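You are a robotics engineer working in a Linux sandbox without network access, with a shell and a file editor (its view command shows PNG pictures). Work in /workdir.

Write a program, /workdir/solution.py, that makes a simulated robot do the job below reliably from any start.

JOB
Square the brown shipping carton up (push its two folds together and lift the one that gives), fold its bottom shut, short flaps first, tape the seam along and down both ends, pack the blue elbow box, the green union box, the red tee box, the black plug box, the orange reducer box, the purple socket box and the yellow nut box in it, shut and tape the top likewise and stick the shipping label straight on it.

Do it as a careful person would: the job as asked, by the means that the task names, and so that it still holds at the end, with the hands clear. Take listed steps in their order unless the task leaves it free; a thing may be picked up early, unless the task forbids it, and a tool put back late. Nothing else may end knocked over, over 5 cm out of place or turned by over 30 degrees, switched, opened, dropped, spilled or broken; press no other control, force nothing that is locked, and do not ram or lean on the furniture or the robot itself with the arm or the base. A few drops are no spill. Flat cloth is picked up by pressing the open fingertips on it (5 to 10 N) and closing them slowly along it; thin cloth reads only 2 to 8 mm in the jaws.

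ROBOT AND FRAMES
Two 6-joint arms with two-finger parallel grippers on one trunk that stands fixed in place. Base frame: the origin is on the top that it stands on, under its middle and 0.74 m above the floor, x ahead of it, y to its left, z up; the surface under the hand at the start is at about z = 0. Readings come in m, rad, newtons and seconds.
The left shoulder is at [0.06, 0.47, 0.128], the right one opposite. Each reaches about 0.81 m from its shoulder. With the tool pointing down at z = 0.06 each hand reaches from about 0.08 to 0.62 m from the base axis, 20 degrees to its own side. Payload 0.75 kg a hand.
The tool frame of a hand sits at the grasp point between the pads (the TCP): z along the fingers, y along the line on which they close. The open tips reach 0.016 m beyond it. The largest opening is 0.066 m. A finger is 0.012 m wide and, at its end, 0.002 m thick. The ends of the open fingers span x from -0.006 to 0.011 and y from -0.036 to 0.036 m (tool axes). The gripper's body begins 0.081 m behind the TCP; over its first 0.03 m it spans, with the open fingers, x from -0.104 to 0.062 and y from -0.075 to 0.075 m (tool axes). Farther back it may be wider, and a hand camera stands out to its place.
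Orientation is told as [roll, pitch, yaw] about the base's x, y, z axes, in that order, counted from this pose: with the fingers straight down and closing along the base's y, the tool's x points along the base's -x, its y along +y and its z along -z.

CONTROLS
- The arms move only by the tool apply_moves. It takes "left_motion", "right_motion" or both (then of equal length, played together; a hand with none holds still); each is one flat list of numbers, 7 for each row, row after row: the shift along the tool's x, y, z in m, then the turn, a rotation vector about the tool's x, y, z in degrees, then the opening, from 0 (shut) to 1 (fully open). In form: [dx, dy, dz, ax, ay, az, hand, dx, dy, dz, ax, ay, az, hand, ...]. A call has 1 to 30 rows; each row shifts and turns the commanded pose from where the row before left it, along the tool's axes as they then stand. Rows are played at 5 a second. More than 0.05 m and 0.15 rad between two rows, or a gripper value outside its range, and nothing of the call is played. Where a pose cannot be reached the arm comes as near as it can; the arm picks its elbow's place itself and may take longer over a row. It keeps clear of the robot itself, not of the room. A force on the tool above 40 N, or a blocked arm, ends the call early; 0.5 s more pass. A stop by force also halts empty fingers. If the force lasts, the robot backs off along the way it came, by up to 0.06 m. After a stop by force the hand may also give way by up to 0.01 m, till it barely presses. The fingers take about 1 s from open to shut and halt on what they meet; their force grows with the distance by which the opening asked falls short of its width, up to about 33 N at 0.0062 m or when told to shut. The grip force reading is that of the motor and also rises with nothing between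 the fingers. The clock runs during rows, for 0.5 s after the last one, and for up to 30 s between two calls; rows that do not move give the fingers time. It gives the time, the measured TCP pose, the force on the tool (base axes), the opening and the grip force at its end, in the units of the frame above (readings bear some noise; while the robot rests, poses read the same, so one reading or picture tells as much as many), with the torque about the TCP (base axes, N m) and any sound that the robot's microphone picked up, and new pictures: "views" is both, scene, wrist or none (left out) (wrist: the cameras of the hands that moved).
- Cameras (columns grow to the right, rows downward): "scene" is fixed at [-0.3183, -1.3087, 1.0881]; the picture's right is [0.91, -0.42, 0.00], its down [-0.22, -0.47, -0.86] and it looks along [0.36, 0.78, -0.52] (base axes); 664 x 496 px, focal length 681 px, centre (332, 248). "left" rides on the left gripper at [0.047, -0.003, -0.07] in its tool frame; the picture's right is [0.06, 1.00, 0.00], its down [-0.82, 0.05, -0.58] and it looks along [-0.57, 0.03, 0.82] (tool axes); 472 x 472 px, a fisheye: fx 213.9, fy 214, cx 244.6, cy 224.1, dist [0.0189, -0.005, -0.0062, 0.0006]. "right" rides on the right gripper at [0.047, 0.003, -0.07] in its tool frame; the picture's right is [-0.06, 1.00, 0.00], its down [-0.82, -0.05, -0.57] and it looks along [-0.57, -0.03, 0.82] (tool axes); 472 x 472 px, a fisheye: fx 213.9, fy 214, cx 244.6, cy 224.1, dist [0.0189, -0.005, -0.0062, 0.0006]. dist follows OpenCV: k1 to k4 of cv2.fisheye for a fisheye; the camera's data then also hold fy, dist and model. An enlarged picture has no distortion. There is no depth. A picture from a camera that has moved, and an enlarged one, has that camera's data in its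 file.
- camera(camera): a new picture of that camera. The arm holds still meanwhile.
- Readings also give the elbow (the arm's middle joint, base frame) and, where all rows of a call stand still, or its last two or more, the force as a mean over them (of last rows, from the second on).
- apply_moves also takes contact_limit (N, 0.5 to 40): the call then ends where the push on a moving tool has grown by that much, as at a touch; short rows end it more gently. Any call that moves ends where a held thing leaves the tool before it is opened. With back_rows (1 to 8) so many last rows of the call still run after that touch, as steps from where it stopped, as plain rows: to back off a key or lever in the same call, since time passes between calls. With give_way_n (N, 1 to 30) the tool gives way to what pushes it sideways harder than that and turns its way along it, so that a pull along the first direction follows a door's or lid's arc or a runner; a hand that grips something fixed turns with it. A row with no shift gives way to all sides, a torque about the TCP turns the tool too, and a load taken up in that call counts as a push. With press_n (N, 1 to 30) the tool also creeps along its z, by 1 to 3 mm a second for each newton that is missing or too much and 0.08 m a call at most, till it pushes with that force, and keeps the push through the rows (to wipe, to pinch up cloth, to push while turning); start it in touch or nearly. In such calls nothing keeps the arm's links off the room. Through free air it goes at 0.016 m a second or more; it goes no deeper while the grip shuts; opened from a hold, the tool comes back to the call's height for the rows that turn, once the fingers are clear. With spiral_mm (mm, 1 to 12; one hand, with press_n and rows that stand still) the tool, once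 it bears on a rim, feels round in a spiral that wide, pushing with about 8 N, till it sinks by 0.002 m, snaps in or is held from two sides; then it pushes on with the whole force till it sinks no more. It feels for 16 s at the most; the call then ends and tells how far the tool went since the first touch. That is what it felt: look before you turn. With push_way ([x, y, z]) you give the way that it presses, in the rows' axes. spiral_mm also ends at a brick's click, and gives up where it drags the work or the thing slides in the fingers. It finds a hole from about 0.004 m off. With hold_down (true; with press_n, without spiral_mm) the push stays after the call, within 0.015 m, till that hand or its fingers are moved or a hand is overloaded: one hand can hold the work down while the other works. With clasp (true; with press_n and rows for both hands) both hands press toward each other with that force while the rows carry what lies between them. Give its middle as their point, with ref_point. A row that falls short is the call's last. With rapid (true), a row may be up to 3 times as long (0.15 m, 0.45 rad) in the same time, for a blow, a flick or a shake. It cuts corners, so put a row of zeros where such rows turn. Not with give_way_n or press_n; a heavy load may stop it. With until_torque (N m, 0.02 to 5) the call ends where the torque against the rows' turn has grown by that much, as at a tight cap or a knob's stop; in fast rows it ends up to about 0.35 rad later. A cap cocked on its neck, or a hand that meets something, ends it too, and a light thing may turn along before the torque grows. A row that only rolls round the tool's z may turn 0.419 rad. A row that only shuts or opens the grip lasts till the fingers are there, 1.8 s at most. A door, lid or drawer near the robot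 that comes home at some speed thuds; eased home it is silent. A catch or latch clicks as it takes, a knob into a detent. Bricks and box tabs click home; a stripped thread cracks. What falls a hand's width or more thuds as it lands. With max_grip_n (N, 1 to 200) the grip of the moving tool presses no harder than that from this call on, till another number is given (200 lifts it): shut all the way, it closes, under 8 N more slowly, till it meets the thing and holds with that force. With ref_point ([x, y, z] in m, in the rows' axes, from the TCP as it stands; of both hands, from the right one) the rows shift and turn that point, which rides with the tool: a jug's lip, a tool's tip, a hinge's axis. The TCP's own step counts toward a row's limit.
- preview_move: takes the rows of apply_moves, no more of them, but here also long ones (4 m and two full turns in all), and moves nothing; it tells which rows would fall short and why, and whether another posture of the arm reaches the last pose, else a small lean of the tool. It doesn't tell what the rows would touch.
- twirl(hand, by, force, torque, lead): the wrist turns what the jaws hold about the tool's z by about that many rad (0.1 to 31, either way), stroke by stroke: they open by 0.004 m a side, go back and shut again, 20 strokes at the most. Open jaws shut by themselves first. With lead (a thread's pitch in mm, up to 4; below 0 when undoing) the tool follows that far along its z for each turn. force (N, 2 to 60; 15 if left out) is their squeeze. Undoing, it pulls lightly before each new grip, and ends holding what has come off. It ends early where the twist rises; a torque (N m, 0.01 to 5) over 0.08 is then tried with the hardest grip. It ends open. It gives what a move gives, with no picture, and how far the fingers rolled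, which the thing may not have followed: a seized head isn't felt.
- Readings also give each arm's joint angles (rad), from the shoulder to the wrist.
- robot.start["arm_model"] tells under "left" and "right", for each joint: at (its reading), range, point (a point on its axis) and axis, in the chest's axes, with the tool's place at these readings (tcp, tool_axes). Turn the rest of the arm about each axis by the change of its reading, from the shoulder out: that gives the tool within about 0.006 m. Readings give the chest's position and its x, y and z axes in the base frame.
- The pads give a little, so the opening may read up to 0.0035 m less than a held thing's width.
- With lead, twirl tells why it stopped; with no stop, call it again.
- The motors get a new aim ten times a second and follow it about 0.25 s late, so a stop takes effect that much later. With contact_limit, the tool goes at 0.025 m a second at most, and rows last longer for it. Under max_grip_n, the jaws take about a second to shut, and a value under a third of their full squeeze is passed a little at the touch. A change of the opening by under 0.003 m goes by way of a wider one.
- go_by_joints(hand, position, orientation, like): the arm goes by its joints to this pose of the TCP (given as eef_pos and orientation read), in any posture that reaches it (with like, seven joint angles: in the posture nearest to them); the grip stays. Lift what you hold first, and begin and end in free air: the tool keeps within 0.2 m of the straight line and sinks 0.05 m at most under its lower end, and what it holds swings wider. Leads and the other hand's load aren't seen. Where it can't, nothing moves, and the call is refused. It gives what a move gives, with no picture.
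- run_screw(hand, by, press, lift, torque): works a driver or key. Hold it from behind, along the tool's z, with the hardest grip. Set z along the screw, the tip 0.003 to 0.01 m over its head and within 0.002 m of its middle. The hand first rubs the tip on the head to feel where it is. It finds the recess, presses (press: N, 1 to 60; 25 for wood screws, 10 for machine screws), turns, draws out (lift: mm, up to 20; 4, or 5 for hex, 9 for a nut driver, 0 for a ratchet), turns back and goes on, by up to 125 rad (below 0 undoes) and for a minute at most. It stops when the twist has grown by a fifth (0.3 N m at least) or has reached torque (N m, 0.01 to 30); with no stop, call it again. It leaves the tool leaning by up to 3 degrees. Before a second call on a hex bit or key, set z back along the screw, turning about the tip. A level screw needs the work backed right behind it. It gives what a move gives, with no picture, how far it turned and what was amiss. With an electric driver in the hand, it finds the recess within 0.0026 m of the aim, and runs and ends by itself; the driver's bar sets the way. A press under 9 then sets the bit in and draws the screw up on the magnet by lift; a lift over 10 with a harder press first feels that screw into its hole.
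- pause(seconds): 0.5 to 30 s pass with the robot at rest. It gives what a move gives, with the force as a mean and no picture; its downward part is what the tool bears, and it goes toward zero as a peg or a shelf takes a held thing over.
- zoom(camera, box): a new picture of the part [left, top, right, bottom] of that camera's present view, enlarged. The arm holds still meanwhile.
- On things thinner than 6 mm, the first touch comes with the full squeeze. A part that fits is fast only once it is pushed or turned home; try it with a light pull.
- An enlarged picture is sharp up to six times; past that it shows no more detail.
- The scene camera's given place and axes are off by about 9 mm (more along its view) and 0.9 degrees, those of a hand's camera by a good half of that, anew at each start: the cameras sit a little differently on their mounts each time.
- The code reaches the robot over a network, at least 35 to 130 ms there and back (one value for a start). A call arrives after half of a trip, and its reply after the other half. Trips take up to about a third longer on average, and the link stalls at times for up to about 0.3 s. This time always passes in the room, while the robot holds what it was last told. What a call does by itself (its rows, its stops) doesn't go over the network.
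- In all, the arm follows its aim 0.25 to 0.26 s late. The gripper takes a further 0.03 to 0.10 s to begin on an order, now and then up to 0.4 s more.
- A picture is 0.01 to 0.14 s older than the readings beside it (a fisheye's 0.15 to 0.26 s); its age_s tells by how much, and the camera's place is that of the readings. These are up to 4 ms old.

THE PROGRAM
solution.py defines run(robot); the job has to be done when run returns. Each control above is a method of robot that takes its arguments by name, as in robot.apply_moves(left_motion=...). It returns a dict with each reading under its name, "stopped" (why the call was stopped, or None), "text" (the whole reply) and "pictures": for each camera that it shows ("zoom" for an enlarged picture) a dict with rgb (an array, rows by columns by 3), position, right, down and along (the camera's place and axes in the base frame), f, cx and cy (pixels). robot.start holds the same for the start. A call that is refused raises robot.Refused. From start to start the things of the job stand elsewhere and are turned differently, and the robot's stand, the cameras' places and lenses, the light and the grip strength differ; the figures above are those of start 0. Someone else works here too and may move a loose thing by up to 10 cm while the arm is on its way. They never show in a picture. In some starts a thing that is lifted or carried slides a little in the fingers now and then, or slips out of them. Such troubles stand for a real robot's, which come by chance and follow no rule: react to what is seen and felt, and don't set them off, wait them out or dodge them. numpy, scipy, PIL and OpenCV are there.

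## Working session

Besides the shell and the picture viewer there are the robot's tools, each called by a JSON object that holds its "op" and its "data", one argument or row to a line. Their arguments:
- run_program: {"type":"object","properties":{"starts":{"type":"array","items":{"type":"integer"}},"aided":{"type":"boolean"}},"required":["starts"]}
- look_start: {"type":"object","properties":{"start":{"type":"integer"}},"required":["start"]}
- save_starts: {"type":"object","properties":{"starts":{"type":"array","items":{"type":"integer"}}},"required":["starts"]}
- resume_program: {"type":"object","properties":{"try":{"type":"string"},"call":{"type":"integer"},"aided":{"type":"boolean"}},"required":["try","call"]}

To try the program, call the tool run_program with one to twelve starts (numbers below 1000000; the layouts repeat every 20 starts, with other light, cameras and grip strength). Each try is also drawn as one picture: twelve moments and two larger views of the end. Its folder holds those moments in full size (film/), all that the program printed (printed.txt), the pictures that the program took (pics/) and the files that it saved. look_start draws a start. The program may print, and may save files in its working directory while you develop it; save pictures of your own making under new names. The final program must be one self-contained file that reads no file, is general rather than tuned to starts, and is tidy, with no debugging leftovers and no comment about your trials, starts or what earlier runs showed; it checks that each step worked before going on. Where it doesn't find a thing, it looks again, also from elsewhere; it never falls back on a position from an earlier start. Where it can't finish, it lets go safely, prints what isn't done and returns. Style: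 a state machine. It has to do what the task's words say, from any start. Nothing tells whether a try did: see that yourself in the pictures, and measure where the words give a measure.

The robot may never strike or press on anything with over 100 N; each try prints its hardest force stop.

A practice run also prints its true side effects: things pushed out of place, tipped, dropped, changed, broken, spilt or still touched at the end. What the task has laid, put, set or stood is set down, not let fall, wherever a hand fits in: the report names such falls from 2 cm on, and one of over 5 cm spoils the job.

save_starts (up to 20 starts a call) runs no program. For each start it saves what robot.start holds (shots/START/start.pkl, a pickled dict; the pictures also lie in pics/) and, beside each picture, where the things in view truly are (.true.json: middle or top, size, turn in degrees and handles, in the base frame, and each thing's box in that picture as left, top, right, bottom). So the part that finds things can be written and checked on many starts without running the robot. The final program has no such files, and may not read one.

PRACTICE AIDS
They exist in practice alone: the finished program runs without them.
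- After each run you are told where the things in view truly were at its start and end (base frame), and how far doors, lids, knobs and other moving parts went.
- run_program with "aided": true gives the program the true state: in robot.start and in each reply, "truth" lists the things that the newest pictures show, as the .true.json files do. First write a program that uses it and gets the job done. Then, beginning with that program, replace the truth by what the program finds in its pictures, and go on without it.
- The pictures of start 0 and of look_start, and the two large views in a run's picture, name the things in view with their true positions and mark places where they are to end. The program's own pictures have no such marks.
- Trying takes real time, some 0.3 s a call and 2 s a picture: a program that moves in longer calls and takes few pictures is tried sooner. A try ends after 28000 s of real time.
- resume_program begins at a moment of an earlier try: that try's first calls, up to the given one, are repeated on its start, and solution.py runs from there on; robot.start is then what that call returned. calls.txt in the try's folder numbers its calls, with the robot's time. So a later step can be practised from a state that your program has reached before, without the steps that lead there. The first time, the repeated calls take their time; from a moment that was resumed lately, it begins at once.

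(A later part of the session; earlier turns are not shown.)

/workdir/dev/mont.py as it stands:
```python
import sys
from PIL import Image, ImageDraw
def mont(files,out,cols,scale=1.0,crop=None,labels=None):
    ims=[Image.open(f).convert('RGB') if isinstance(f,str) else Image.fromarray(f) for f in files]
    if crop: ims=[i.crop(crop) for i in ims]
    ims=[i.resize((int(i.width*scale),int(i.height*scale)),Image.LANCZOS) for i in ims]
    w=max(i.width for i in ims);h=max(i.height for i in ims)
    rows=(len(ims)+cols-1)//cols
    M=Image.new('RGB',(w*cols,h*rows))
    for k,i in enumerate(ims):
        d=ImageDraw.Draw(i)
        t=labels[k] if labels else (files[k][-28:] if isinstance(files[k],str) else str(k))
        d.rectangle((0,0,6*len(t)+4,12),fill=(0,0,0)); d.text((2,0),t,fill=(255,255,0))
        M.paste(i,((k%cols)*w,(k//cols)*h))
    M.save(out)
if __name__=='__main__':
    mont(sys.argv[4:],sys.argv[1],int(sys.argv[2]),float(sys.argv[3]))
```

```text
truly, at the start (base frame, m): brown shipping carton middle [0.335, 0.054, 0.002], turned -92.0 degrees; blue elbow box middle [0.09, 0.319, 0.018], turned -146.0 degrees; brown shipping carton inside top [0.29, 0.056, 0.079], turned -92.0 degrees; green union box middle [0.424, 0.428, 0.018], turned -91.0 degrees; red tee box middle [0.394, 0.314, 0.018], turned 160.0 degrees; black plug box middle [0.165, 0.222, 0.018], turned 73.0 degrees; orange reducer box middle [0.187, 0.328, 0.018], turned 77.0 degrees; purple socket box middle [0.071, 0.217, 0.018], turned 2.0 degrees; yellow nut box middle [0.252, 0.241, 0.018], turned 55.0 degrees; shipping label middle [0.227, -0.267, 0.075], turned -106.0 degrees; red tape gun middle [0.467, -0.445, 0.029], turned 5.0 degrees; label feeder middle [0.252, -0.274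, 0.038], turned -106.0 degrees; brown shipping carton right top flap middle [0.412, -0.134, 0.004], turned to -0.0 degrees (shut 90.0, open 0.0); brown shipping carton right wall middle [0.327, -0.131, 0.004], turned to 2.0 degrees (shut 90.0, open 0.0); brown shipping carton back top flap middle [0.417, -0.099, 0.011], turned to 0.0 degrees (shut 90.0, open 0.0); brown shipping carton back wall middle [0.329, -0.096, 0.011], turned to 178.0 degrees (shut 90.0, open 0.0)
truly, at the end (base frame, m): brown shipping carton middle [0.36, 0.033, 0.052], turned -45.0 degrees; shipping label middle [0.294, -0.049, 0.105], turned 45.0 degrees; red tape gun middle [0.465, -0.452, 0.029], turned -14.0 degrees; label feeder middle [0.252, -0.274, 0.038], turned -106.0 degrees; brown shipping carton right wall middle [0.386, -0.1, 0.052], turned to 90.0 degrees (shut 90.0, open 0.0); brown shipping carton right top flap middle [0.359, -0.074, 0.099], turned to 89.9 degrees (shut 90.0, open 0.0); brown shipping carton back top flap middle [0.279, -0.049, 0.103], turned to 90.2 degrees (shut 90.0, open 0.0); brown shipping carton back wall middle [0.252, -0.077, 0.052], turned to 90.0 degrees (shut 90.0, open 0.0); brown shipping carton left top flap middle [0.254, 0.03, 0.099], turned to 89.9 degrees (shut 90.0, open 0.0); brown shipping carton left wall middle [0.226, 0.057, 0.052], turned to 90.0 degrees (shut 90.0, open 0.0); brown shipping carton front top flap middle [0.333, 0.006, 0.103], turned to 90.2 degrees (shut 90.0, open 0.0); brown shipping carton back bottom flap middle [0.279, -0.049, 0.002], turned to 90.0 degrees (shut 90.0, open 0.0)
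truly, parts that move: brown shipping carton right top flap turns from 90 (shut) to 0 (open) degrees: -0 at the start, -0 to 99.1 on the way, 89.9 at the end; brown shipping carton right wall turns from 90 (shut) to 0 (open) degrees: 2 at the start, 2 to 135 on the way, 90 at the end; brown shipping carton back top flap turns from 90 (shut) to 0 (open) degrees: 0 at the start, -84.6 to 90.3 on the way, 90.2 at the end; brown shipping carton back wall turns from 90 (shut) to 0 (open) degrees: 178 at the start, 45 to 178 on the way, 90 at the end; brown shipping carton left wall turns from 90 (shut) to 0 (open) degrees: 2 at the start, 2 to 135 on the way, 90 at the end; brown shipping carton left top flap turns from 90 (shut) to 0 (open) degrees: 0 at the start, 0 to 100 on the way, 89.9 at the end; brown shipping carton left bottom flap turns from 90 (shut) to 0 (open) degrees: 0 at the start, 0 to 98.7 on the way, 89.7 at the end; brown shipping carton front bottom flap turns from 90 (shut) to 0 (open) degrees: 0 at the start, -5.7 to 90.3 on the way, 90 at the end
The carton is packed, sealed and labelled.

start 104: the program ran to its end; ended at 752 s after 370 calls; force stops 0; side effects: none; picture: runs/098_start104/film.png
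truly, at the start (base frame, m): brown shipping carton middle [0.308, 0.052, 0.002], turned -83.0 degrees; blue elbow box middle [0.357, 0.365, 0.018], turned 173.0 degrees; brown shipping carton inside top [0.263, 0.047, 0.079], turned -83.0 degrees; green union box middle [0.259, 0.45, 0.018], turned -59.0 degrees; red tee box middle [0.125, 0.249, 0.018], turned -162.0 degrees; black plug box middle [0.062, 0.328, 0.018], turned -2.0 degrees; orange reducer box middle [0.221, 0.338, 0.018], turned -26.0 degrees; purple socket box middle [0.484, 0.371, 0.018], turned -23.0 degrees; yellow nut box middle [0.349, 0.243, 0.018], turned 74.0 degrees; shipping label middle [0.102, -0.268, 0.075], turned -58.0 degrees; red tape gun middle [0.375, -0.471, 0.029], turned -7.0 degrees; label feeder middle [0.124, -0.254, 0.038], turned -58.0 degrees; brown shipping carton right wall middle [0.329, -0.132, 0.004], turned to 2.0 degrees (shut 90.0, open 0.0); brown shipping carton right top flap middle [0.413, -0.122, 0.004], turned to -0.0 degrees (shut 90.0, open 0.0); brown shipping carton right bottom flap middle [0.245, -0.141, 0.004], turned to -0.0 degrees (shut 90.0, open 0.0); brown shipping carton back wall middle [0.325, -0.097, 0.011], turned to 178.0 degrees (shut 90.0, open 0.0)
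truly, at the end (base frame, m): blue elbow box middle [0.357, 0.365, 0.018], turned 173.0 degrees; brown shipping carton inside top [0.263, 0.047, 0.079], turned -83.0 degrees; green union box middle [0.259, 0.45, 0.018], turned -59.0 degrees; red tee box middle [0.125, 0.249, 0.018], turned -162.0 degrees; black plug box middle [0.062, 0.328, 0.018], turned -2.0 degrees; orange reducer box middle [0.221, 0.338, 0.018], turned -26.0 degrees; purple socket box middle [0.484, 0.371, 0.018], turned -23.0 degrees; yellow nut box middle [0.349, 0.243, 0.018], turned 74.0 degrees; shipping label middle [0.102, -0.268, 0.075], turned -58.0 degrees; red tape gun middle [0.375, -0.471, 0.029], turned -7.0 degrees; label feeder middle [0.124, -0.254, 0.038], turned -58.0 degrees; brown shipping carton right wall middle [0.329, -0.132, 0.004], turned to 2.0 degrees (shut 90.0, open 0.0); brown shipping carton right top flap middle [0.413, -0.122, 0.004], turned to -0.0 degrees (shut 90.0, open 0.0); brown shipping carton right bottom flap middle [0.245, -0.141, 0.004], turned to -0.0 degrees (shut 90.0, open 0.0); brown shipping carton left top flap middle [0.388, 0.097, 0.008], turned to 0.0 degrees (shut 90.0, open 0.0); brown shipping carton back wall middle [0.325, -0.097, 0.011], turned to 178.0 degrees (shut 90.0, open 0.0)
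truly, parts that move: brown shipping carton right wall turns from 90 (shut) to 0 (open) degrees: 2 at the start, 2 to 2 on the way, 2 at the end; brown shipping carton right top flap turns from 90 (shut) to 0 (open) degrees: -0 at the start, -0 to -0 on the way, -0 at the end; brown shipping carton right bottom flap turns from 90 (shut) to 0 (open) degrees: -0 at the start, -0 to -0 on the way, -0 at the end; brown shipping carton back wall turns from 90 (shut) to 0 (open) degrees: 178 at the start, 178 to 178 on the way, 178 at the end; brown shipping carton left top flap turns from 90 (shut) to 0 (open) degrees: 0 at the start, 0 to 0 on the way, 0 at the end; brown shipping carton left wall turns from 90 (shut) to 0 (open) degrees: 2 at the start, 2 to 2 on the way, 2 at the end; brown shipping carton left bottom flap turns from 90 (shut) to 0 (open) degrees: 0 at the start, 0 to 0 on the way, 0 at the end; brown shipping carton front bottom flap turns from 90 (shut) to 0 (open) degrees: 0 at the start, 0 to 0 on the way, 0 at the end
survey: the green is not to be seen
survey: the green is not to be seen
survey: the green is not to be seen
survey: the green is not to be seen
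survey: the green is not to be seen
Not done: square the carton, fold the bottom, tape the bottom, pack the boxes, fold the top, tape the top, stick the label on straight and flat

start 105: the program ran to its end; ended at 1093 s after 600 calls; force stops 0; side effects: none; picture: runs/098_start105/film.png
truly, at the start (base frame, m): brown shipping carton middle [0.374, 0.078, 0.002], turned -87.0 degrees; blue elbow box middle [0.114, 0.024, 0.018], turned 70.0 degrees; brown shipping carton inside top [0.329, 0.076, 0.079], turned -87.0 degrees; green union box middle [0.146, 0.151, 0.018], turned -47.0 degrees; red tee box middle [0.539, 0.394, 0.018], turned -82.0 degrees; black plug box middle [0.371, 0.35, 0.018], turned -35.0 degrees; orange reducer box middle [0.14, 0.275, 0.018], turned 74.0 degrees; purple socket box middle [0.265, 0.276, 0.018], turned 42.0 degrees; yellow nut box middle [0.257, 0.497, 0.018], turned 90.0 degrees; shipping label middle [0.322, -0.246, 0.075], turned -90.0 degrees; red tape gun middle [0.351, -0.431, 0.029], turned 7.0 degrees; label feeder middle [0.348, -0.247, 0.038], turned -90.0 degrees; brown shipping carton left wall middle [0.372, 0.113, 0.008], turned to 2.0 degrees (shut 90.0, open 0.0); brown shipping carton left top flap middle [0.457, 0.117, 0.008], turned to 0.0 degrees (shut 90.0, open 0.0); orange t-shirt middle [0.23, -0.793, 0.026]; brown shipping carton left bottom flap middle [0.287, 0.11, 0.008], turned to 0.0 degrees (shut 90.0, open 0.0)
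truly, at the end (base frame, m): brown shipping carton middle [0.381, 0.028, 0.052], turned -51.0 degrees; shipping label middle [0.347, -0.012, 0.105], turned 39.0 degrees; red tape gun middle [0.35, -0.437, 0.029], turned 21.0 degrees; label feeder middle [0.348, -0.247, 0.038], turned -90.0 degrees; brown shipping carton right wall middle [0.394, -0.109, 0.052], turned to 87.6 degrees (shut 90.0, open 0.0); brown shipping carton right top flap middle [0.369, -0.081, 0.099], turned to 90.0 degrees (shut 90.0, open 0.0); brown shipping carton back top flap middle [0.295, -0.049, 0.103], turned to 90.1 degrees (shut 90.0, open 0.0); brown shipping carton back wall middle [0.266, -0.073, 0.052], turned to 92.4 degrees (shut 90.0, open 0.0); brown shipping carton left wall middle [0.253, 0.064, 0.052], turned to 87.6 degrees (shut 90.0, open 0.0); brown shipping carton left top flap middle [0.278, 0.036, 0.099], turned to 90.0 degrees (shut 90.0, open 0.0); brown shipping carton front top flap middle [0.351, 0.004, 0.103], turned to 90.3 degrees (shut 90.0, open 0.0)
truly, parts that move: brown shipping carton left wall turns from 90 (shut) to 0 (open) degrees: 2 at the start, 2 to 135 on the way, 87.6 at the end; brown shipping carton left top flap turns from 90 (shut) to 0 (open) degrees: 0 at the start, 0 to 101.8 on the way, 90 at the end; brown shipping carton left bottom flap turns from 90 (shut) to 0 (open) degrees: 0 at the start, -0.5 to 102.4 on the way, 89.7 at the end; brown shipping carton right top flap turns from 90 (shut) to 0 (open) degrees: -0 at the start, -0 to 99.4 on the way, 90 at the end; brown shipping carton front bottom flap turns from 90 (shut) to 0 (open) degrees: 0 at the start, -1.9 to 90.3 on the way, 90 at the end; brown shipping carton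 front top flap turns from 90 (shut) to 0 (open) degrees: 0 at the start, -80.9 to 90.3 on the way, 90.3 at the end; brown shipping carton back bottom flap turns from 90 (shut) to 0 (open) degrees: 0 at the start, -1.7 to 90.3 on the way, 89.7 at the end; brown shipping carton back wall turns from 90 (shut) to 0 (open) degrees: 178 at the start, 45 to 178 on the way, 92.4 at the end
The carton is packed, sealed and labelled.

start 106: the program ran to its end; ended at 1095 s after 608 calls; force stops 0; side effects: none; picture: runs/098_start106/film.png
truly, at the start (base frame, m): brown shipping carton middle [0.349, 0.099, 0.002], turned -98.0 degrees; blue elbow box middle [0.578, 0.348, 0.018], turned -56.0 degrees; brown shipping carton inside top [0.305, 0.105, 0.079], turned -98.0 degrees; green union box middle [0.316, 0.399, 0.018], turned 119.0 degrees; red tee box middle [0.453, 0.318, 0.018], turned -164.0 degrees; black plug box middle [0.194, 0.311, 0.018], turned -46.0 degrees; orange reducer box middle [0.17, 0.091, 0.018], turned 84.0 degrees; purple socket box middle [0.362, 0.3, 0.018], turned 101.0 degrees; yellow nut box middle [0.232, 0.419, 0.018], turned 61.0 degrees; shipping label middle [0.237, -0.243, 0.075], turned -84.0 degrees; red tape gun middle [0.355, -0.391, 0.029], turned 1.0 degrees; label feeder middle [0.262, -0.24, 0.038], turned -84.0 degrees; brown shipping carton left bottom flap middle [0.27, 0.146, 0.008], turned to 0.0 degrees (shut 90.0, open 0.0); brown shipping carton left wall middle [0.354, 0.134, 0.008], turned to 2.0 degrees (shut 90.0, open 0.0); brown shipping carton front bottom flap middle [0.261, 0.112, 0.002], turned to 0.0 degrees (shut 90.0, open 0.0); brown shipping carton left top flap middle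 [0.438, 0.122, 0.008], turned to 0.0 degrees (shut 90.0, open 0.0)
truly, at the end (base frame, m): brown shipping carton middle [0.364, 0.024, 0.052], turned -50.0 degrees; shipping label middle [0.287, -0.053, 0.105], turned 41.0 degrees; red tape gun middle [0.354, -0.39, 0.029], turned -3.0 degrees; label feeder middle [0.262, -0.24, 0.038], turned -84.0 degrees; brown shipping carton right wall middle [0.38, -0.113, 0.052], turned to 87.6 degrees (shut 90.0, open 0.0); brown shipping carton right top flap middle [0.354, -0.085, 0.099], turned to 89.9 degrees (shut 90.0, open 0.0); brown shipping carton back top flap middle [0.28, -0.056, 0.103], turned to 90.2 degrees (shut 90.0, open 0.0); brown shipping carton back wall middle [0.251, -0.08, 0.052], turned to 92.4 degrees (shut 90.0, open 0.0); brown shipping carton left wall middle [0.235, 0.057, 0.052], turned to 87.6 degrees (shut 90.0, open 0.0); brown shipping carton left top flap middle [0.261, 0.029, 0.099], turned to 89.9 degrees (shut 90.0, open 0.0); brown shipping carton front top flap middle [0.335, -0.001, 0.103], turned to 90.2 degrees (shut 90.0, open 0.0); carton leaflet middle [0.584, -0.067, 0.133], turned -91.0 degrees; orange t-shirt middle [0.23, -0.793, 0.026]
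truly, parts that move: brown shipping carton left bottom flap turns from 90 (shut) to 0 (open) degrees: 0 at the start, 0 to 101.5 on the way, 89.7 at the end; brown shipping carton left wall turns from 90 (shut) to 0 (open) degrees: 2 at the start, 2 to 135 on the way, 87.6 at the end; brown shipping carton front bottom flap turns from 90 (shut) to 0 (open) degrees: 0 at the start, 0 to 90.3 on the way, 90 at the end; brown shipping carton left top flap turns from 90 (shut) to 0 (open) degrees: 0 at the start, 0 to 97.3 on the way, 89.9 at the end; brown shipping carton front top flap turns from 90 (shut) to 0 (open) degrees: 0 at the start, -86.7 to 90.3 on the way, 90.2 at the end; brown shipping carton back wall turns from 90 (shut) to 0 (open) degrees: 178 at the start, 45 to 178 on the way, 92.4 at the end; brown shipping carton back bottom flap turns from 90 (shut) to 0 (open) degrees: 0 at the start, -3.3 to 90.3 on the way, 90 at the end; brown shipping carton right bottom flap turns from 90 (shut) to 0 (open) degrees: -0 at the start, -0 to 98.2 on the way, 89.7 at the end
pack: the black slipped out of the fingers
The carton is packed, sealed and labelled.

start 107: the program ran to its end; ended at 1332 s after 790 calls; force stops 0; side effects: none; picture: runs/098_start107/film.png
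truly, at the start (base frame, m): blue elbow box middle [0.144, 0.215, 0.018], turned -134.0 degrees; brown shipping carton inside top [0.272, 0.105, 0.079], turned -82.0 degrees; green union box middle [0.438, 0.267, 0.018], turned -160.0 degrees; red tee box middle [0.499, 0.354, 0.018], turned 154.0 degrees; black plug box middle [0.404, 0.491, 0.018], turned 49.0 degrees; orange reducer box middle [0.1, 0.298, 0.018], turned -158.0 degrees; purple socket box middle [0.275, 0.377, 0.018], turned 20.0 degrees; yellow nut box middle [0.305, 0.284, 0.018], turned -18.0 degrees; shipping label middle [0.214, -0.229, 0.075], turned -85.0 degrees; red tape gun middle [0.377, -0.402, 0.029], turned 4.0 degrees; label feeder middle [0.24, -0.227, 0.038], turned -85.0 degrees; brown shipping carton left wall middle [0.312, 0.146, 0.008], turned to 2.0 degrees (shut 90.0, open 0.0); brown shipping carton left bottom flap middle [0.228, 0.135, 0.008], turned to 0.0 degrees (shut 90.0, open 0.0); brown shipping carton left top flap middle [0.396, 0.158, 0.008], turned to 0.0 degrees (shut 90.0, open 0.0); orange t-shirt middle [0.23, -0.793, 0.026]; brown shipping carton front bottom flap middle [0.229, 0.099, 0.002], turned to 0.0 degrees (shut 90.0, open 0.0)
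truly, at the end (base frame, m): brown shipping carton middle [0.384, 0.027, 0.052], turned -51.0 degrees; shipping label middle [0.308, -0.048, 0.109], turned 39.0 degrees; red tape gun middle [0.38, -0.404, 0.029], turned 24.0 degrees; label feeder middle [0.24, -0.227, 0.038], turned -85.0 degrees; brown shipping carton right wall middle [0.397, -0.111, 0.055], turned to 87.5 degrees (shut 90.0, open 0.0); brown shipping carton right top flap middle [0.373, -0.081, 0.102], turned to 89.7 degrees (shut 90.0, open 0.0); brown shipping carton back top flap middle [0.299, -0.05, 0.107], turned to 90.0 degrees (shut 90.0, open 0.0); brown shipping carton back wall middle [0.269, -0.075, 0.057], turned to 92.5 degrees (shut 90.0, open 0.0); brown shipping carton left wall middle [0.255, 0.062, 0.055], turned to 87.5 degrees (shut 90.0, open 0.0); brown shipping carton left top flap middle [0.282, 0.035, 0.102], turned to 89.7 degrees (shut 90.0, open 0.0); brown shipping carton front top flap middle [0.355, 0.004, 0.104], turned to 89.8 degrees (shut 90.0, open 0.0); brown shipping carton back bottom flap middle [0.297, -0.052, 0.004], turned to 88.1 degrees (shut 90.0, open 0.0); orange t-shirt middle [0.23, -0.793, 0.026]
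truly, parts that move: brown shipping carton left wall turns from 90 (shut) to 0 (open) degrees: 2 at the start, 2 to 135 on the way, 87.5 at the end; brown shipping carton left bottom flap turns from 90 (shut) to 0 (open) degrees: 0 at the start, 0 to 101.4 on the way, 89.6 at the end; brown shipping carton left top flap turns from 90 (shut) to 0 (open) degrees: 0 at the start, 0 to 98.6 on the way, 89.7 at the end; brown shipping carton front bottom flap turns from 90 (shut) to 0 (open) degrees: 0 at the start, -0.1 to 90.3 on the way, 88.1 at the end; brown shipping carton front top flap turns from 90 (shut) to 0 (open) degrees: 0 at the start, -76.7 to 90.3 on the way, 89.8 at the end; brown shipping carton right wall turns from 90 (shut) to 0 (open) degrees: 2 at the start, 2 to 135 on the way, 87.5 at the end; brown shipping carton back wall turns from 90 (shut) to 0 (open) degrees: 178 at the start, 45 to 178 on the way, 92.5 at the end; brown shipping carton back bottom flap turns from 90 (shut) to 0 (open) degrees: 0 at the start, -1.7 to 90.3 on the way, 88.1 at the end
pack: the blue slipped out of the fingers
pack: the orange slipped out of the fingers
pack: the left arm has no way to do this
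smooth_label: the label is not to be seen
The carton is packed, sealed and labelled.

start 108: the program ran to its end; ended at 1152 s after 624 calls; force stops 1, the hardest at 40 N; side effects: none; picture: runs/098_start108/film.png
truly, at the start (base frame, m): brown shipping carton middle [0.359, 0.103, 0.002], turned -95.0 degrees; blue elbow box middle [0.235, 0.339, 0.018], turned 86.0 degrees; brown shipping carton inside top [0.315, 0.107, 0.079], turned -95.0 degrees; green union box middle [0.453, 0.286, 0.018], turned -178.0 degrees; red tee box middle [0.574, 0.31, 0.018], turned 158.0 degrees; black plug box middle [0.256, 0.484, 0.018], turned 179.0 degrees; orange reducer box middle [0.102, 0.188, 0.018], turned -174.0 degrees; purple socket box middle [0.365, 0.495, 0.018], turned 124.0 degrees; yellow nut box middle [0.337, 0.311, 0.018], turned -133.0 degrees; shipping label middle [0.272, -0.227, 0.075], turned -84.0 degrees; red tape gun middle [0.476, -0.427, 0.029], turned -9.0 degrees; label feeder middle [0.298, -0.224, 0.038], turned -84.0 degrees; orange t-shirt middle [0.23, -0.793, 0.026]; brown shipping carton left wall middle [0.362, 0.138, 0.008], turned to 2.0 degrees (shut 90.0, open 0.0); brown shipping carton left bottom flap middle [0.278, 0.146, 0.008], turned to 0.0 degrees (shut 90.0, open 0.0); brown shipping carton right top flap middle [0.427, -0.089, 0.004], turned to -0.0 degrees (shut 90.0, open 0.0)
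truly, at the end (base frame, m): brown shipping carton middle [0.38, 0.037, 0.052], turned -42.0 degrees; brown shipping carton inside top [0.328, -0.02, 0.008], turned -42.0 degrees; shipping label middle [0.317, -0.045, 0.105], turned 48.0 degrees; red tape gun middle [0.48, -0.426, 0.029], turned -22.0 degrees; label feeder middle [0.298, -0.224, 0.038], turned -84.0 degrees; brown shipping carton right top flap middle [0.384, -0.072, 0.099], turned to 89.9 degrees (shut 90.0, open 0.0); brown shipping carton right wall middle [0.413, -0.097, 0.052], turned to 87.6 degrees (shut 90.0, open 0.0); brown shipping carton back wall middle [0.281, -0.08, 0.052], turned to 92.4 degrees (shut 90.0, open 0.0); brown shipping carton back top flap middle [0.307, -0.052, 0.103], turned to 90.3 degrees (shut 90.0, open 0.0); brown shipping carton left top flap middle [0.277, 0.029, 0.099], turned to 89.9 degrees (shut 90.0, open 0.0); brown shipping carton left wall middle [0.248, 0.054, 0.052], turned to 87.6 degrees (shut 90.0, open 0.0); brown shipping carton front top flap middle [0.354, 0.009, 0.103], turned to 90.2 degrees (shut 90.0, open 0.0); brown shipping carton back bottom flap middle [0.307, -0.052, 0.002], turned to 90.0 degrees (shut 90.0, open 0.0)
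truly, parts that move: brown shipping carton left wall turns from 90 (shut) to 0 (open) degrees: 2 at the start, 2 to 135 on the way, 87.6 at the end; brown shipping carton left bottom flap turns from 90 (shut) to 0 (open) degrees: 0 at the start, -0.2 to 101.4 on the way, 89.7 at the end; brown shipping carton right top flap turns from 90 (shut) to 0 (open) degrees: -0 at the start, -0 to 100.6 on the way, 89.9 at the end; brown shipping carton left top flap turns from 90 (shut) to 0 (open) degrees: 0 at the start, 0 to 100.3 on the way, 89.9 at the end; brown shipping carton front bottom flap turns from 90 (shut) to 0 (open) degrees: 0 at the start, -2.6 to 90.3 on the way, 90 at the end; brown shipping carton front top flap turns from 90 (shut) to 0 (open) degrees: 0 at the start, -86 to 90.3 on the way, 90.2 at the end; brown shipping carton back wall turns from 90 (shut) to 0 (open) degrees: 178 at the start, 45 to 178 on the way, 92.4 at the end; brown shipping carton back bottom flap turns from 90 (shut) to 0 (open) degrees: 0 at the start, -3.6 to 90.3 on the way, 90 at the end
square: a move was stopped: stopped in row 7 (left hand): the force on the tool passed its limit at 40 N (the readings are from after the stop); the commanded pose is now the measured one
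The carton is packed, sealed and labelled.

start 109: the program ran to its end; ended at 1134 s after 634 calls; force stops 1, the hardest at 43 N; side effects: none; picture: runs/098_start109/film.png
truly, at the start (base frame, m): brown shipping carton middle [0.369, 0.089, 0.002], turned -98.0 degrees; blue elbow box middle [0.298, 0.318, 0.018], turned 89.0 degrees; brown shipping carton inside top [0.324, 0.095, 0.079], turned -98.0 degrees; green union box middle [0.243, 0.453, 0.018], turned -90.0 degrees; red tee box middle [0.523, 0.339, 0.018], turned -179.0 degrees; black plug box middle [0.377, 0.307, 0.018], turned -127.0 degrees; orange reducer box middle [0.45, 0.423, 0.018], turned -51.0 degrees; purple socket box middle [0.125, 0.21, 0.018], turned 145.0 degrees; yellow nut box middle [0.174, 0.36, 0.018], turned -12.0 degrees; shipping label middle [0.255, -0.223, 0.075], turned -104.0 degrees; red tape gun middle [0.357, -0.44, 0.029], turned -7.0 degrees; label feeder middle [0.28, -0.229, 0.038], turned -104.0 degrees; orange t-shirt middle [0.23, -0.793, 0.026]; brown shipping carton right top flap middle [0.426, -0.106, 0.004], turned to -0.0 degrees (shut 90.0, open 0.0); brown shipping carton left bottom flap middle [0.289, 0.136, 0.008], turned to 0.0 degrees (shut 90.0, open 0.0); brown shipping carton right wall middle [0.342, -0.094, 0.004], turned to 2.0 degrees (shut 90.0, open 0.0)
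truly, at the end (base frame, m): brown shipping carton middle [0.379, 0.034, 0.052], turned -49.0 degrees; shipping label middle [0.349, -0.009, 0.105], turned 42.0 degrees; red tape gun middle [0.356, -0.447, 0.029], turned -8.0 degrees; label feeder middle [0.28, -0.229, 0.038], turned -104.0 degrees; brown shipping carton right wall middle [0.396, -0.103, 0.052], turned to 87.6 degrees (shut 90.0, open 0.0); brown shipping carton right top flap middle [0.37, -0.075, 0.099], turned to 89.9 degrees (shut 90.0, open 0.0); brown shipping carton back top flap middle [0.296, -0.046, 0.103], turned to 90.1 degrees (shut 90.0, open 0.0); brown shipping carton back wall middle [0.267, -0.071, 0.052], turned to 92.4 degrees (shut 90.0, open 0.0); brown shipping carton left wall middle [0.25, 0.066, 0.052], turned to 87.6 degrees (shut 90.0, open 0.0); brown shipping carton left top flap middle [0.276, 0.038, 0.099], turned to 89.9 degrees (shut 90.0, open 0.0); brown shipping carton front top flap middle [0.35, 0.009, 0.103], turned to 90.2 degrees (shut 90.0, open 0.0); orange t-shirt middle [0.23, -0.793, 0.026]
truly, parts that move: brown shipping carton right top flap turns from 90 (shut) to 0 (open) degrees: -0 at the start, -0 to 98.9 on the way, 89.9 at the end; brown shipping carton left bottom flap turns from 90 (shut) to 0 (open) degrees: 0 at the start, 0 to 101.1 on the way, 89.7 at the end; brown shipping carton right wall turns from 90 (shut) to 0 (open) degrees: 2 at the start, 2 to 135 on the way, 87.6 at the end; brown shipping carton left wall turns from 90 (shut) to 0 (open) degrees: 2 at the start, 2 to 135 on the way, 87.6 at the end; brown shipping carton left top flap turns from 90 (shut) to 0 (open) degrees: 0 at the start, 0 to 100.2 on the way, 89.9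 at the end; brown shipping carton front bottom flap turns from 90 (shut) to 0 (open) degrees: 0 at the start, -2.2 to 90.3 on the way, 90 at the end; brown shipping carton front top flap turns from 90 (shut) to 0 (open) degrees: 0 at the start, -85 to 90.3 on the way, 90.2 at the end; brown shipping carton back wall turns from 90 (shut) to 0 (open) degrees: 178 at the start, 45 to 178 on the way, 92.4 at the end
square: a move was stopped: stopped in row 7 (left hand): the force on the tool passed its limit at 43 N (the readings are from after the stop); the commanded pose is now the measured one
return_gun: the gun slipped out of the fingers
The carton is packed, sealed and labelled.

start 110: the program ran to its end; ended at 178 s after 87 calls; force stops 0; side effects: none; picture: runs/098_start110/film.png
truly, at the start (base frame, m): brown shipping carton middle [0.381, 0.106, 0.002], turned -90.0 degrees; blue elbow box middle [0.335, 0.287, 0.018], turned -140.0 degrees; brown shipping carton inside top [0.336, 0.106, 0.079], turned -90.0 degrees; green union box middle [0.29, 0.414, 0.018], turned -81.0 degrees; red tee box middle [0.549, 0.378, 0.018], turned -123.0 degrees; black plug box middle [0.473, 0.454, 0.018], turned -174.0 degrees; orange reducer box middle [0.16, 0.297, 0.018], turned 15.0 degrees; purple socket box middle [0.225, 0.388, 0.018], turned 87.0 degrees; yellow nut box middle [0.174, 0.169, 0.018], turned -85.0 degrees; shipping label middle [0.243, -0.218, 0.075], turned -113.0 degrees; brown shipping carton back bottom flap middle [0.291, -0.043, 0.011], turned to 0.0 degrees (shut 90.0, open 0.0); brown shipping carton back wall middle [0.38, -0.044, 0.011], turned to 178.0 degrees (shut 90.0, open 0.0); brown shipping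 carton front bottom flap middle [0.292, 0.107, 0.002], turned to 0.0 degrees (shut 90.0, open 0.0); brown shipping carton left bottom flap middle [0.296, 0.142, 0.008], turned to 0.0 degrees (shut 90.0, open 0.0); brown shipping carton right wall middle [0.38, -0.079, 0.004], turned to 2.0 degrees (shut 90.0, open 0.0); brown shipping carton left wall middle [0.381, 0.141, 0.008], turned to 2.0 degrees (shut 90.0, open 0.0)
truly, at the end (base frame, m): brown shipping carton middle [0.381, 0.106, 0.002], turned -90.0 degrees; blue elbow box middle [0.335, 0.287, 0.018], turned -140.0 degrees; brown shipping carton inside top [0.336, 0.106, 0.079], turned -90.0 degrees; green union box middle [0.29, 0.414, 0.018], turned -81.0 degrees; red tee box middle [0.549, 0.378, 0.018], turned -123.0 degrees; black plug box middle [0.473, 0.454, 0.018], turned -174.0 degrees; orange reducer box middle [0.16, 0.297, 0.018], turned 15.0 degrees; purple socket box middle [0.225, 0.388, 0.018], turned 87.0 degrees; yellow nut box middle [0.174, 0.169, 0.018], turned -85.0 degrees; shipping label middle [0.243, -0.218, 0.075], turned -113.0 degrees; red tape gun middle [0.361, -0.424, 0.029], turned 5.0 degrees; label feeder middle [0.267, -0.228, 0.038], turned -113.0 degrees; brown shipping carton left wall middle [0.381, 0.141, 0.008], turned to 2.0 degrees (shut 90.0, open 0.0); brown shipping carton left bottom flap middle [0.296, 0.142, 0.008], turned to 0.0 degrees (shut 90.0, open 0.0); brown shipping carton right wall middle [0.38, -0.079, 0.004], turned to 2.0 degrees (shut 90.0, open 0.0); brown shipping carton left top flap middle [0.466, 0.141, 0.008], turned to 0.0 degrees (shut 90.0, open 0.0)
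truly, parts that move: brown shipping carton back bottom flap turns from 90 (shut) to 0 (open) degrees: 0 at the start, 0 to 0 on the way, 0 at the end; brown shipping carton back wall turns from 90 (shut) to 0 (open) degrees: 178 at the start, 178 to 178 on the way, 178 at the end; brown shipping carton front bottom flap turns from 90 (shut) to 0 (open) degrees: 0 at the start, 0 to 0 on the way, 0 at the end; brown shipping carton left bottom flap turns from 90 (shut) to 0 (open) degrees: 0 at the start, 0 to 0 on the way, 0 at the end; brown shipping carton right wall turns from 90 (shut) to 0 (open) degrees: 2 at the start, 2 to 2 on the way, 2 at the end; brown shipping carton left wall turns from 90 (shut) to 0 (open) degrees: 2 at the start, 2 to 2 on the way, 2 at the end; brown shipping carton left top flap turns from 90 (shut) to 0 (open) degrees: 0 at the start, 0 to 0 on the way, 0 at the end; brown shipping carton back top flap turns from 90 (shut) to 0 (open) degrees: 0 at the start, 0 to 0 on the way, 0 at the end
survey: an arm met something on its way
survey: an arm met something on its way
survey: an arm met something on its way
survey: an arm met something on its way
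make_room: there is no room to work on the carton
make_room: there is no room to open the carton
make_room: there is no room to open the carton
make_room: there is no room to open the carton
make_room: there is no room to work on the carton
Not done: square the carton, fold the bottom, tape the bottom, pack the boxes, fold the top, tape the top, stick the label on straight and flat

start 111: the program ran to its end; ended at 477 s after 368 calls; force stops 0; side effects: none; picture: runs/098_start111/film.png
truly, at the start (base frame, m): brown shipping carton middle [0.348, 0.081, 0.002], turned -84.0 degrees; blue elbow box middle [0.357, 0.284, 0.018], turned -81.0 degrees; brown shipping carton inside top [0.303, 0.077, 0.079], turned -84.0 degrees; green union box middle [0.266, 0.449, 0.018], turned -173.0 degrees; red tee box middle [0.135, 0.048, 0.018], turned 167.0 degrees; black plug box middle [0.233, 0.343, 0.018], turned 175.0 degrees; orange reducer box middle [0.547, 0.212, 0.018], turned -9.0 degrees; purple socket box middle [0.142, 0.165, 0.018], turned 52.0 degrees; yellow nut box middle [0.454, 0.305, 0.018], turned 163.0 degrees; shipping label middle [0.372, -0.276, 0.075], turned -101.0 degrees; red tape gun middle [0.455, -0.487, 0.029], turned 1.0 degrees; label feeder middle [0.398, -0.281, 0.038], turned -101.0 degrees; brown shipping carton left top flap middle [0.429, 0.125, 0.008], turned to 0.0 degrees (shut 90.0, open 0.0); brown shipping carton left wall middle [0.344, 0.116, 0.008], turned to 2.0 degrees (shut 90.0, open 0.0); brown shipping carton left bottom flap middle [0.26, 0.108, 0.008], turned to 0.0 degrees (shut 90.0, open 0.0); brown shipping carton front top flap middle [0.436, 0.09, 0.002], turned to 0.0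 degrees (shut 90.0, open 0.0)
truly, at the end (base frame, m): brown shipping carton middle [0.324, 0.075, 0.002], turned -77.0 degrees; blue elbow box middle [0.368, 0.356, 0.018], turned -152.0 degrees; brown shipping carton inside top [0.28, 0.065, 0.079], turned -77.0 degrees; green union box middle [0.266, 0.449, 0.018], turned -173.0 degrees; red tee box middle [0.092, 0.094, 0.018], turned 179.0 degrees; black plug box middle [0.233, 0.343, 0.018], turned 175.0 degrees; orange reducer box middle [0.547, 0.212, 0.018], turned -9.0 degrees; purple socket box middle [0.14, 0.182, 0.018], turned 60.0 degrees; yellow nut box middle [0.454, 0.305, 0.018], turned 163.0 degrees; shipping label middle [0.372, -0.276, 0.075], turned -101.0 degrees; label feeder middle [0.398, -0.281, 0.038], turned -101.0 degrees; red tape gun middle [0.455, -0.487, 0.029], turned 1.0 degrees; brown shipping carton left top flap middle [0.399, 0.128, 0.008], turned to 0.0 degrees (shut 90.0, open 0.0); brown shipping carton left wall middle [0.316, 0.109, 0.008], turned to 2.0 degrees (shut 90.0, open 0.0); brown shipping carton front top flap middle [0.41, 0.095, 0.002], turned to 0.0 degrees (shut 90.0, open 0.0); brown shipping carton right bottom flap middle [0.282, -0.124, 0.004], turned to -0.0 degrees (shut 90.0, open 0.0)
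truly, parts that move: brown shipping carton left top flap turns from 90 (shut) to 0 (open) degrees: 0 at the start, 0 to 0 on the way, 0 at the end; brown shipping carton left wall turns from 90 (shut) to 0 (open) degrees: 2 at the start, 2 to 2 on the way, 2 at the end; brown shipping carton left bottom flap turns from 90 (shut) to 0 (open) degrees: 0 at the start, 0 to 0 on the way, 0 at the end; brown shipping carton front top flap turns from 90 (shut) to 0 (open) degrees: 0 at the start, 0 to 0 on the way, 0 at the end; brown shipping carton right bottom flap turns from 90 (shut) to 0 (open) degrees: -0 at the start, -0 to -0 on the way, -0 at the end; brown shipping carton right wall turns from 90 (shut) to 0 (open) degrees: 2 at the start, 2 to 2 on the way, 2 at the end; brown shipping carton front bottom flap turns from 90 (shut) to 0 (open) degrees: 0 at the start, 0 to 0 on the way, 0 at the end; brown shipping carton back wall turns from 90 (shut) to 0 (open) degrees: 178 at the start, 178 to 178 on the way, 178 at the end
square: the right arm has no way to do this
square: the right arm has no way to do this
square: the right arm has no way to do this
square: the right arm has no way to do this
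square: the right arm has no way to do this
Not done: square the carton, fold the bottom, tape the bottom, pack the boxes, fold the top, tape the top, stick the label on straight and flat
```

```bash
cd /workdir; ls runs/098_start104/ runs/098_start104/pics | head -30; sed -n 1,60p runs/098_start110/calls.txt | cut -c1-220; cat src/i_survey.py
```

```text
runs/098_start104/:
calls.txt
film
film.png
pics
printed.txt
solution.py

runs/098_start104/pics:
000_left.json
000_left.png
000_right.json
000_right.png
000_scene.json
000_scene.png
005_zoom.json
005_zoom.png
008_left.json
008_left.png
011_left.json
011_left.png
015_left.json
015_left.png
018_left.json
018_left.png
022_left.json
022_left.png
026_left.json
026_left.png
030_left.json
1 0.8 s go_by_joints
2 2.2 s apply_moves
3 3.1 s go_by_joints
4 7.0 s apply_moves
5 7.8 s apply_moves
6 8.6 s go_by_joints
7 9.8 s apply_moves
8 13.3 s apply_moves
9 14.1 s apply_moves
10 15.5 s apply_moves
11 16.3 s go_by_joints
12 17.7 s apply_moves
13 18.8 s go_by_joints
14 22.3 s apply_moves
15 23.1 s apply_moves
16 23.9 s go_by_joints
17 25.1 s apply_moves
18 26.2 s go_by_joints
19 29.7 s apply_moves
20 30.5 s apply_moves
21 31.9 s apply_moves
22 32.7 s go_by_joints
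23 33.9 s apply_moves
24 35.0 s go_by_joints
25 38.0 s apply_moves
26 38.1 s zoom
27 42.1 s apply_moves
28 42.2 s camera
29 49.4 s apply_moves
30 50.7 s apply_moves
31 50.8 s camera
32 57.8 s apply_moves
33 59.0 s apply_moves
34 59.1 s camera
35 65.1 s apply_moves
36 65.2 s camera
37 68.4 s apply_moves
38 68.4 s camera
39 75.0 s apply_moves
40 75.0 s camera
41 82.0 s apply_moves
42 85.2 s apply_moves
43 85.3 s camera
44 89.9 s apply_moves
45 89.9 s camera
46 92.1 s apply_moves
47 92.2 s camera
48 94.7 s apply_moves
49 97.3 s apply_moves
50 97.4 s camera
51 103.8 s apply_moves
52 103.8 s camera
53 111.0 s apply_moves
54 114.0 s apply_moves
55 114.1 s camera
56 118.0 s apply_moves
57 118.1 s camera
58 125.1 s apply_moves
59 129.9 s apply_moves
60 130.0 s camera
# ---------------------------------------------------------------- the first look round

WANTED = ("carton", "gun", "feeder", "leaflet", *BOXES)


class Surveying(Handwork):
    """Finds all the things, and learns the arms' reading errors by viewing them from varied postures."""

    def find_missing(self, view):
        for name in WANTED:
            if name not in self.belief or name in self.eyes.unsure:
                self.eyes.seek(name, [view])

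    def take_stock(self, camera):
        view = self.eyes.look(camera)
        if "carton" not in self.belief:
            self.eyes.seek("carton", [view])
        over_bench = camera in HANDS and self.belief.tool(camera)[1][2, 2] < -0.85
        if "carton" in self.belief:
            self.eyes.study([view], fingers=over_bench)
        self.find_missing(view)
        return view

    def find_side_wall(self, view):
        """The left elbow may swing out as far as the foot of the wall, where the bright bench ends."""
        across = np.arange(0.5, 0.76, 0.002)
        pixels = view.pixels(np.array([[(x, y, 0) for y in across] for x in np.linspace(0.2, 0.6, 11)]))
        bright = view.sample(pixels).mean(axis=2) > 0.55
        ends = [np.flatnonzero(row[:-12] & ~np.convolve(row, np.ones(12), "valid")[1:].astype(bool) & shown[12:])
                for row, shown in zip(bright, view.shows(pixels))]
        feet = np.array([across[end[0]] for end in ends if len(end)])
        if len(feet) >= 6 and (np.abs(feet - np.median(feet)) < 0.008).sum() >= 6:
            self.arms.walls[1] = np.median(feet) - 0.002

    def varied_postures(self, hand, target, count):
        """Postures that all show a point and differ as much as possible, in a short order."""
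        rng, bearing = self.arms.rng, azimuth_of(target - SHOULDER[hand])
        options = [(0, [vantage(target + rng.uniform(-0.06, 0.06, 3) * FLAT, bearing + rng.uniform(-80, 80),
                                rng.uniform(32, 80), rng.uniform(0.24, 0.32), rng.uniform(-150, 150))]) for _ in range(150)]
        usable = [c.start for c in self.arms.rate(hand, options, Room(self.arms, hand), 2 * len(options)) if c.score > 0.85]
        picked = [self.arms.posture(hand)]
        weights = np.array([2.5, 2.5, 2, 0.8, 1.3, 0.5])
        for _ in range(min(count, len(usable))):
            picked.append(max(usable, key=lambda q: min(norm(weights * (q - other)) for other in picked)))
        tours = ([picked[0], *order, picked[0]] for order in itertools.permutations(picked[1:]))
        return min(tours, key=lambda tour: np.abs(np.diff(tour, axis=0)).max(axis=1).sum())[1:-1]

    def survey(self):
        arms, belief, eyes = self.arms, self.belief, self.eyes
        for camera in ("scene", *HANDS):
            eyes.view(camera, self.robot.start["pictures"][camera])
        arms.keep_out = [fixture((0.4, 0, 0), (0.7, 1.4, 0.2)), fixture((0.58, 0.03, 0.15), (0.2, 0.6, 0.3))]
        self.open_to(dict.fromkeys(HANDS, FULL_OPENING))
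        self.rest(*HANDS)
        self.find_missing(eyes.close_up(BENCH_MIDDLE, 0.45))
        for hand in HANDS:
            for attempt in range(4):
                middle = belief["carton"][:3] * FLAT if "carton" in belief else BENCH_MIDDLE
                self.face(middle + 0.06 * SIDE[hand] * Y, [hand], attempt, pitch=75)
                self.take_stock(hand)
                if "carton" in belief and "carton" not in eyes.unsure:
                    break
            else:
                raise Trouble("the carton is not to be seen")
            for q in self.varied_postures(hand, belief["carton"][:3] * FLAT, 5):
                try:
                    arms.travel(**{hand: q})
                except NoPath:
                    continue
                self.take_stock(hand)
            for x, y in ((0.1, 0.26), (0.25, 0.36), (0.44, 0.33))[hand == "right":]:
                self.face(np.array([x, y * SIDE[hand], 0]), [hand], pitch=75)
                view = self.take_stock(hand)
                if hand == "left":
                    self.find_side_wall(view)
            self.rest(hand)
        eyes.study([eyes.close_up(BENCH_MIDDLE, 0.4)])
        for name in WANTED:
            if name not in belief and not self.search(name) and name != "leaflet":
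                raise Trouble(f"the {name} is not to be seen")
        arms.keep_out = [] if "leaflet" in belief else arms.keep_out[1:]
```

```bash
cd /workdir; cat dev/head.py | head -30; grep -n "^def likeness" -B22 -A22 src/e_view.py; grep -n "class ColourMap" -A45 src/e_view.py;  grep -n "^class View" -A32 src/e_view.py; ls runs/098_start104/pics/*_left.png | head -12 | tr '\n' ' '; python3 dev/mont.py tmp/m1.png 4 0.8 runs/098_start104/pics/005_zoom.png $(ls runs/098_start104/pics/*_left.png | sed -n '8,10p') runs/098_start110/pics/000_scene.png $(ls runs/098_start110/film/* | sed -n '1,3p')
```

```text
import sys,os,glob,json,pickle
os.environ['OPENBLAS_NUM_THREADS']='1'
for _f in sorted(glob.glob('/workdir/src/[a-z]_*.py')): exec(compile(open(_f).read(),_f,'exec'))
def replay(run,n):
    """belief, views, truth of a saved look"""
    bd,vs,a,k,(tum,uns,dou,sto,flo),truth=pickle.load(open(f'/workdir/runs/{run}/looks/{n:03d}.pkl','rb'))
    b=Belief(); b.__dict__.update(bd); views=[View(unpack(p),c,b,balls,w) for c,p,balls,w in vs]
    e=Eyes.__new__(Eyes); e.belief=b; e.sealed=False; e.tumbled,e.unsure,e.doubts,e.stowed,e.floors=tum,uns,dou,sto,flo; return e,views,truth,k
def looks(run): return sorted(int(os.path.basename(f)[:3]) for f in glob.glob(f'/workdir/runs/{run}/looks/*.pkl'))
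def sheet(ims,cols,path='/workdir/tmp/m1.png'):
    h=max(i.shape[0] for i in ims); w=max(i.shape[1] for i in ims); out=np.zeros((h*((len(ims)+cols-1)//cols),w*cols,3),'u1')
    for k,i in enumerate(ims): out[k//cols*h:k//cols*h+i.shape[0],k%cols*w:k%cols*w+i.shape[1]]=i
    cv2.imwrite(path,out[...,::-1])
def crop(v,P,r=0.07,n=160,text=''):
    u=v.pixels(np.array(P,float)); s=v.focal[0]*r/norm(P-v.p); g=np.stack(np.meshgrid(np.linspace(-s,s,n),np.linspace(-s,s,n)),-1)+u
    im=np.ascontiguousarray(np.clip(v.sample(g)*205,0,255).astype('u1')); cv2.putText(im,text,(2,12),0,0.45,(255,255,0),1); return im
1-# ---------------------------------------------------------------- pictures
2-
3-# hue and its tolerance (degrees), least and greatest saturation, least and greatest brightness
4-COLOURS = {"card": (33, 8, 0.24, 0.8, 0.05, 1.3), "tape": (30, 10, 0.5, 1.1, 0.15, 1.6),
5-           "blue": (218, 16, 0.4, 1.1, 0.25, 1.6), "green": (138, 25, 0.32, 1.1, 0.15, 1.6),
6-           "red": (0, 9, 0.42, 1.1, 0.2, 1.6), "orange": (19.5, 7, 0.5, 1.1, 0.3, 1.6),
7-           "purple": (261, 18, 0.32, 1.1, 0.2, 1.6), "yellow": (47, 8, 0.5, 1.1, 0.3, 1.6),
8-           "black": (0, 999, -1, 0.4, -1, 0.42), "slate": (0, 999, -1, 0.55, -1, 0.5),
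9-           "paper": (0, 999, -1, 0.2, 0.75, 9), "print": (0, 999, -1, 0.3, 0.45, 9),
10-           "grey": (0, 999, -1, 0.4, -1, 0.95)}
11-NEAREST = 0.036  # a camera shows nothing sharply that is nearer
12-
13-
14:def likeness(rgb, colour, rim=False):
15-    """From 0 to 1: how well white-balanced pixels fit a named colour (paler, on a thin or glossy rim)."""
16-    hue, tolerance, dull, vivid, dark, bright = COLOURS[colour]
17-    if rim and colour in (*BOXES, "tape"):
18-        tolerance, dull, bright = tolerance + 5, dull * 0.45, bright + 0.12
19-    h, s, v = np.moveaxis(cv2.cvtColor(np.ascontiguousarray(rgb), cv2.COLOR_RGB2HSV), 2, 0)
20-    fit = ramp(np.abs(wrap(h - hue, 360)), tolerance + 3, tolerance - 3)
21-    fit *= ramp(s, dull - 0.05, dull + 0.05) * ramp(s, vivid + 0.05, vivid - 0.05)
22-    return fit * ramp(v, dark - 0.04, dark + 0.04) * ramp(v, bright + 0.06, bright - 0.06)
23-
24-
25-def robot_likeness(rgb):
26-    """From 0 to 1: dark and without colour, as the arms and the rim of a fisheye are."""
27-    top = rgb.max(axis=-1)
28-    return ramp(top, 0.52, 0.42) * np.maximum(ramp((top - rgb.min(axis=-1)) / (top + 1e-3), 0.3, 0.2), top < 0.06)
29-
30-
31-class View:
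32-    """A picture, with the white of the bench scaled to one, and the camera that took it."""
33-
34-    def __init__(self, picture, camera, belief, balls, white=None):
35-        self.camera, self.belief = camera, belief
36-        rgb = picture["rgb"].astype(np.float32)
317:class ColourMap:
318-    """Where a picture speaks for (+1) or against (-1) a thing, and where it cannot tell (0)."""
319-
320-    CELL = 4
321-
322-    def __init__(self, view, name):
323-        self.view, self.name, belief = view, name, view.belief
324-        self.grid = np.stack(np.meshgrid(*(np.arange(1.5, n, self.CELL) for n in view.size)), axis=-1)
325-        self.rays = view.rays(self.grid.reshape(-1, 2))
326-        others = belief.solids([n for n in belief.things() if n != name]) + FIXTURES
327-        self.depth = cast(view.p, self.rays, others)[0]
328-        self.depth[behind_balls(view.p, view.p + 2 * self.rays, view.balls) | ~view.shows(self.grid).ravel()] = 0
329-        self.to_bench = np.where(self.rays[:, 2] < -0.02, -view.p[2] / np.minimum(self.rays[:, 2], -0.02), 9)
330-        self.free = (self.depth > self.to_bench - 0.03).reshape(self.grid.shape[:2])
331-        self.maps = {}
332-
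333-    def enlarge(self, cells):
334-        return cv2.resize(cells.astype(np.float32), None, fx=self.CELL, fy=self.CELL)[:self.view.size[1], :self.view.size[0]]
335-
336-    def __getitem__(self, colour):
337-        if colour not in self.maps:
338-            rgb = self.view.rgb
339-            like = likeness(rgb, colour)
340-            if colour in ("black", "slate"):
341-                like *= self.enlarge(cv2.erode(self.free.astype(np.uint8), np.ones((3, 3), np.uint8)))
342-            if self.name in BOXES:
343-                like = self.filled(like)
344-            known = np.maximum(like, 1 - robot_likeness(rgb)) * self.enlarge(self.depth.reshape(self.free.shape) > 0)
345-            self.maps[colour] = cv2.GaussianBlur((2 * like - 1) * known, (0, 0), 1.0)
346-        return self.maps[colour]
347-
348-    @staticmethod
349-    def filled(like):
350-        """A box's colour, spread over the white labels that it surrounds."""
351-        mask = cv2.morphologyEx((like > 0.4).astype(np.uint8), cv2.MORPH_CLOSE, np.ones((7, 7), np.uint8))
352-        for contour in cv2.findContours(mask, cv2.RETR_EXTERNAL, cv2.CHAIN_APPROX_SIMPLE)[0]:
353-            cv2.fillConvexPoly(mask, cv2.convexHull(contour), 1)
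354-        return mask.astype(np.float32)
355-
356-    def patches(self, colour, height, beyond=0.0):
357-        """Place at a height, and area, of the free patches of a colour on the bench."""
358-        mask = (self.view.sample(self.grid, self[colour]) > 0.2) & self.free
359-        _, _, stats, centres = cv2.connectedComponentsWithStats(mask.astype(np.uint8))
360-        rays = self.view.rays(centres[1:] * self.CELL + 1.5)
361-        reach = (height - self.view.p[2]) / np.minimum(rays[:, 2], -1e-3)
362-        areas = stats[1:, cv2.CC_STAT_AREA] * (self.CELL * reach / self.view.focal[0]) ** 2
31:class View:
32-    """A picture, with the white of the bench scaled to one, and the camera that took it."""
33-
34-    def __init__(self, picture, camera, belief, balls, white=None):
35-        self.camera, self.belief = camera, belief
36-        rgb = picture["rgb"].astype(np.float32)
37-        self.white = self.find_white(rgb) if white is None else white
38-        self.rgb = cv2.GaussianBlur(rgb / self.white, (0, 0), 0.6)
39-        self.size = np.array(rgb.shape[1::-1])
40-        self.focal = np.array([picture["f"], picture.get("fy", picture["f"])])
41-        self.centre = np.array([picture["cx"], picture["cy"]]) - 0.5
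42-        self.dist = picture["dist"] if picture.get("model") == "fisheye" else None
43-        self.told_p = np.array(picture["position"], float)
44-        self.told_R = frame(picture["along"], np.array(picture["down"], float))
45-        self.balls = balls
46-        if camera != "scene":
47-            self.in_tool = forward(camera, belief.read[camera])[1].T @ self.told_R
48-        self.place()
49-
50-    @staticmethod
51-    def find_white(rgb):
52-        pixels = rgb[::4, ::4].reshape(-1, 3)
53-        top = pixels.max(axis=1)
54-        plain = pixels[(top - pixels.min(axis=1) < 0.24 * top) & (top > 110) & (top < 252)]
55-        if len(plain) < 50:
56-            return np.full(3, 200, np.float32)
57-        level = plain.sum(axis=1)
58-        return np.median(plain[level >= np.percentile(level, 40)], axis=0)
59-
60-    def place(self):
61-        """Put the camera where the estimate has it."""
62-        if self.camera == "scene":
63-            e = self.belief["scene"]
runs/098_start104/pics/000_left.png runs/098_start104/pics/008_left.png runs/098_start104/pics/011_left.png runs/098_start104/pics/015_left.png runs/098_start104/pics/018_left.png runs/098_start104/pics/022_left.png runs/098_start104/pics/026_left.png runs/098_start104/pics/030_left.png runs/098_start104/pics/032_left.png runs/098_start104/pics/035_left.png runs/098_start104/pics/065_left.png runs/098_start104/pics/067_left.png 
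```

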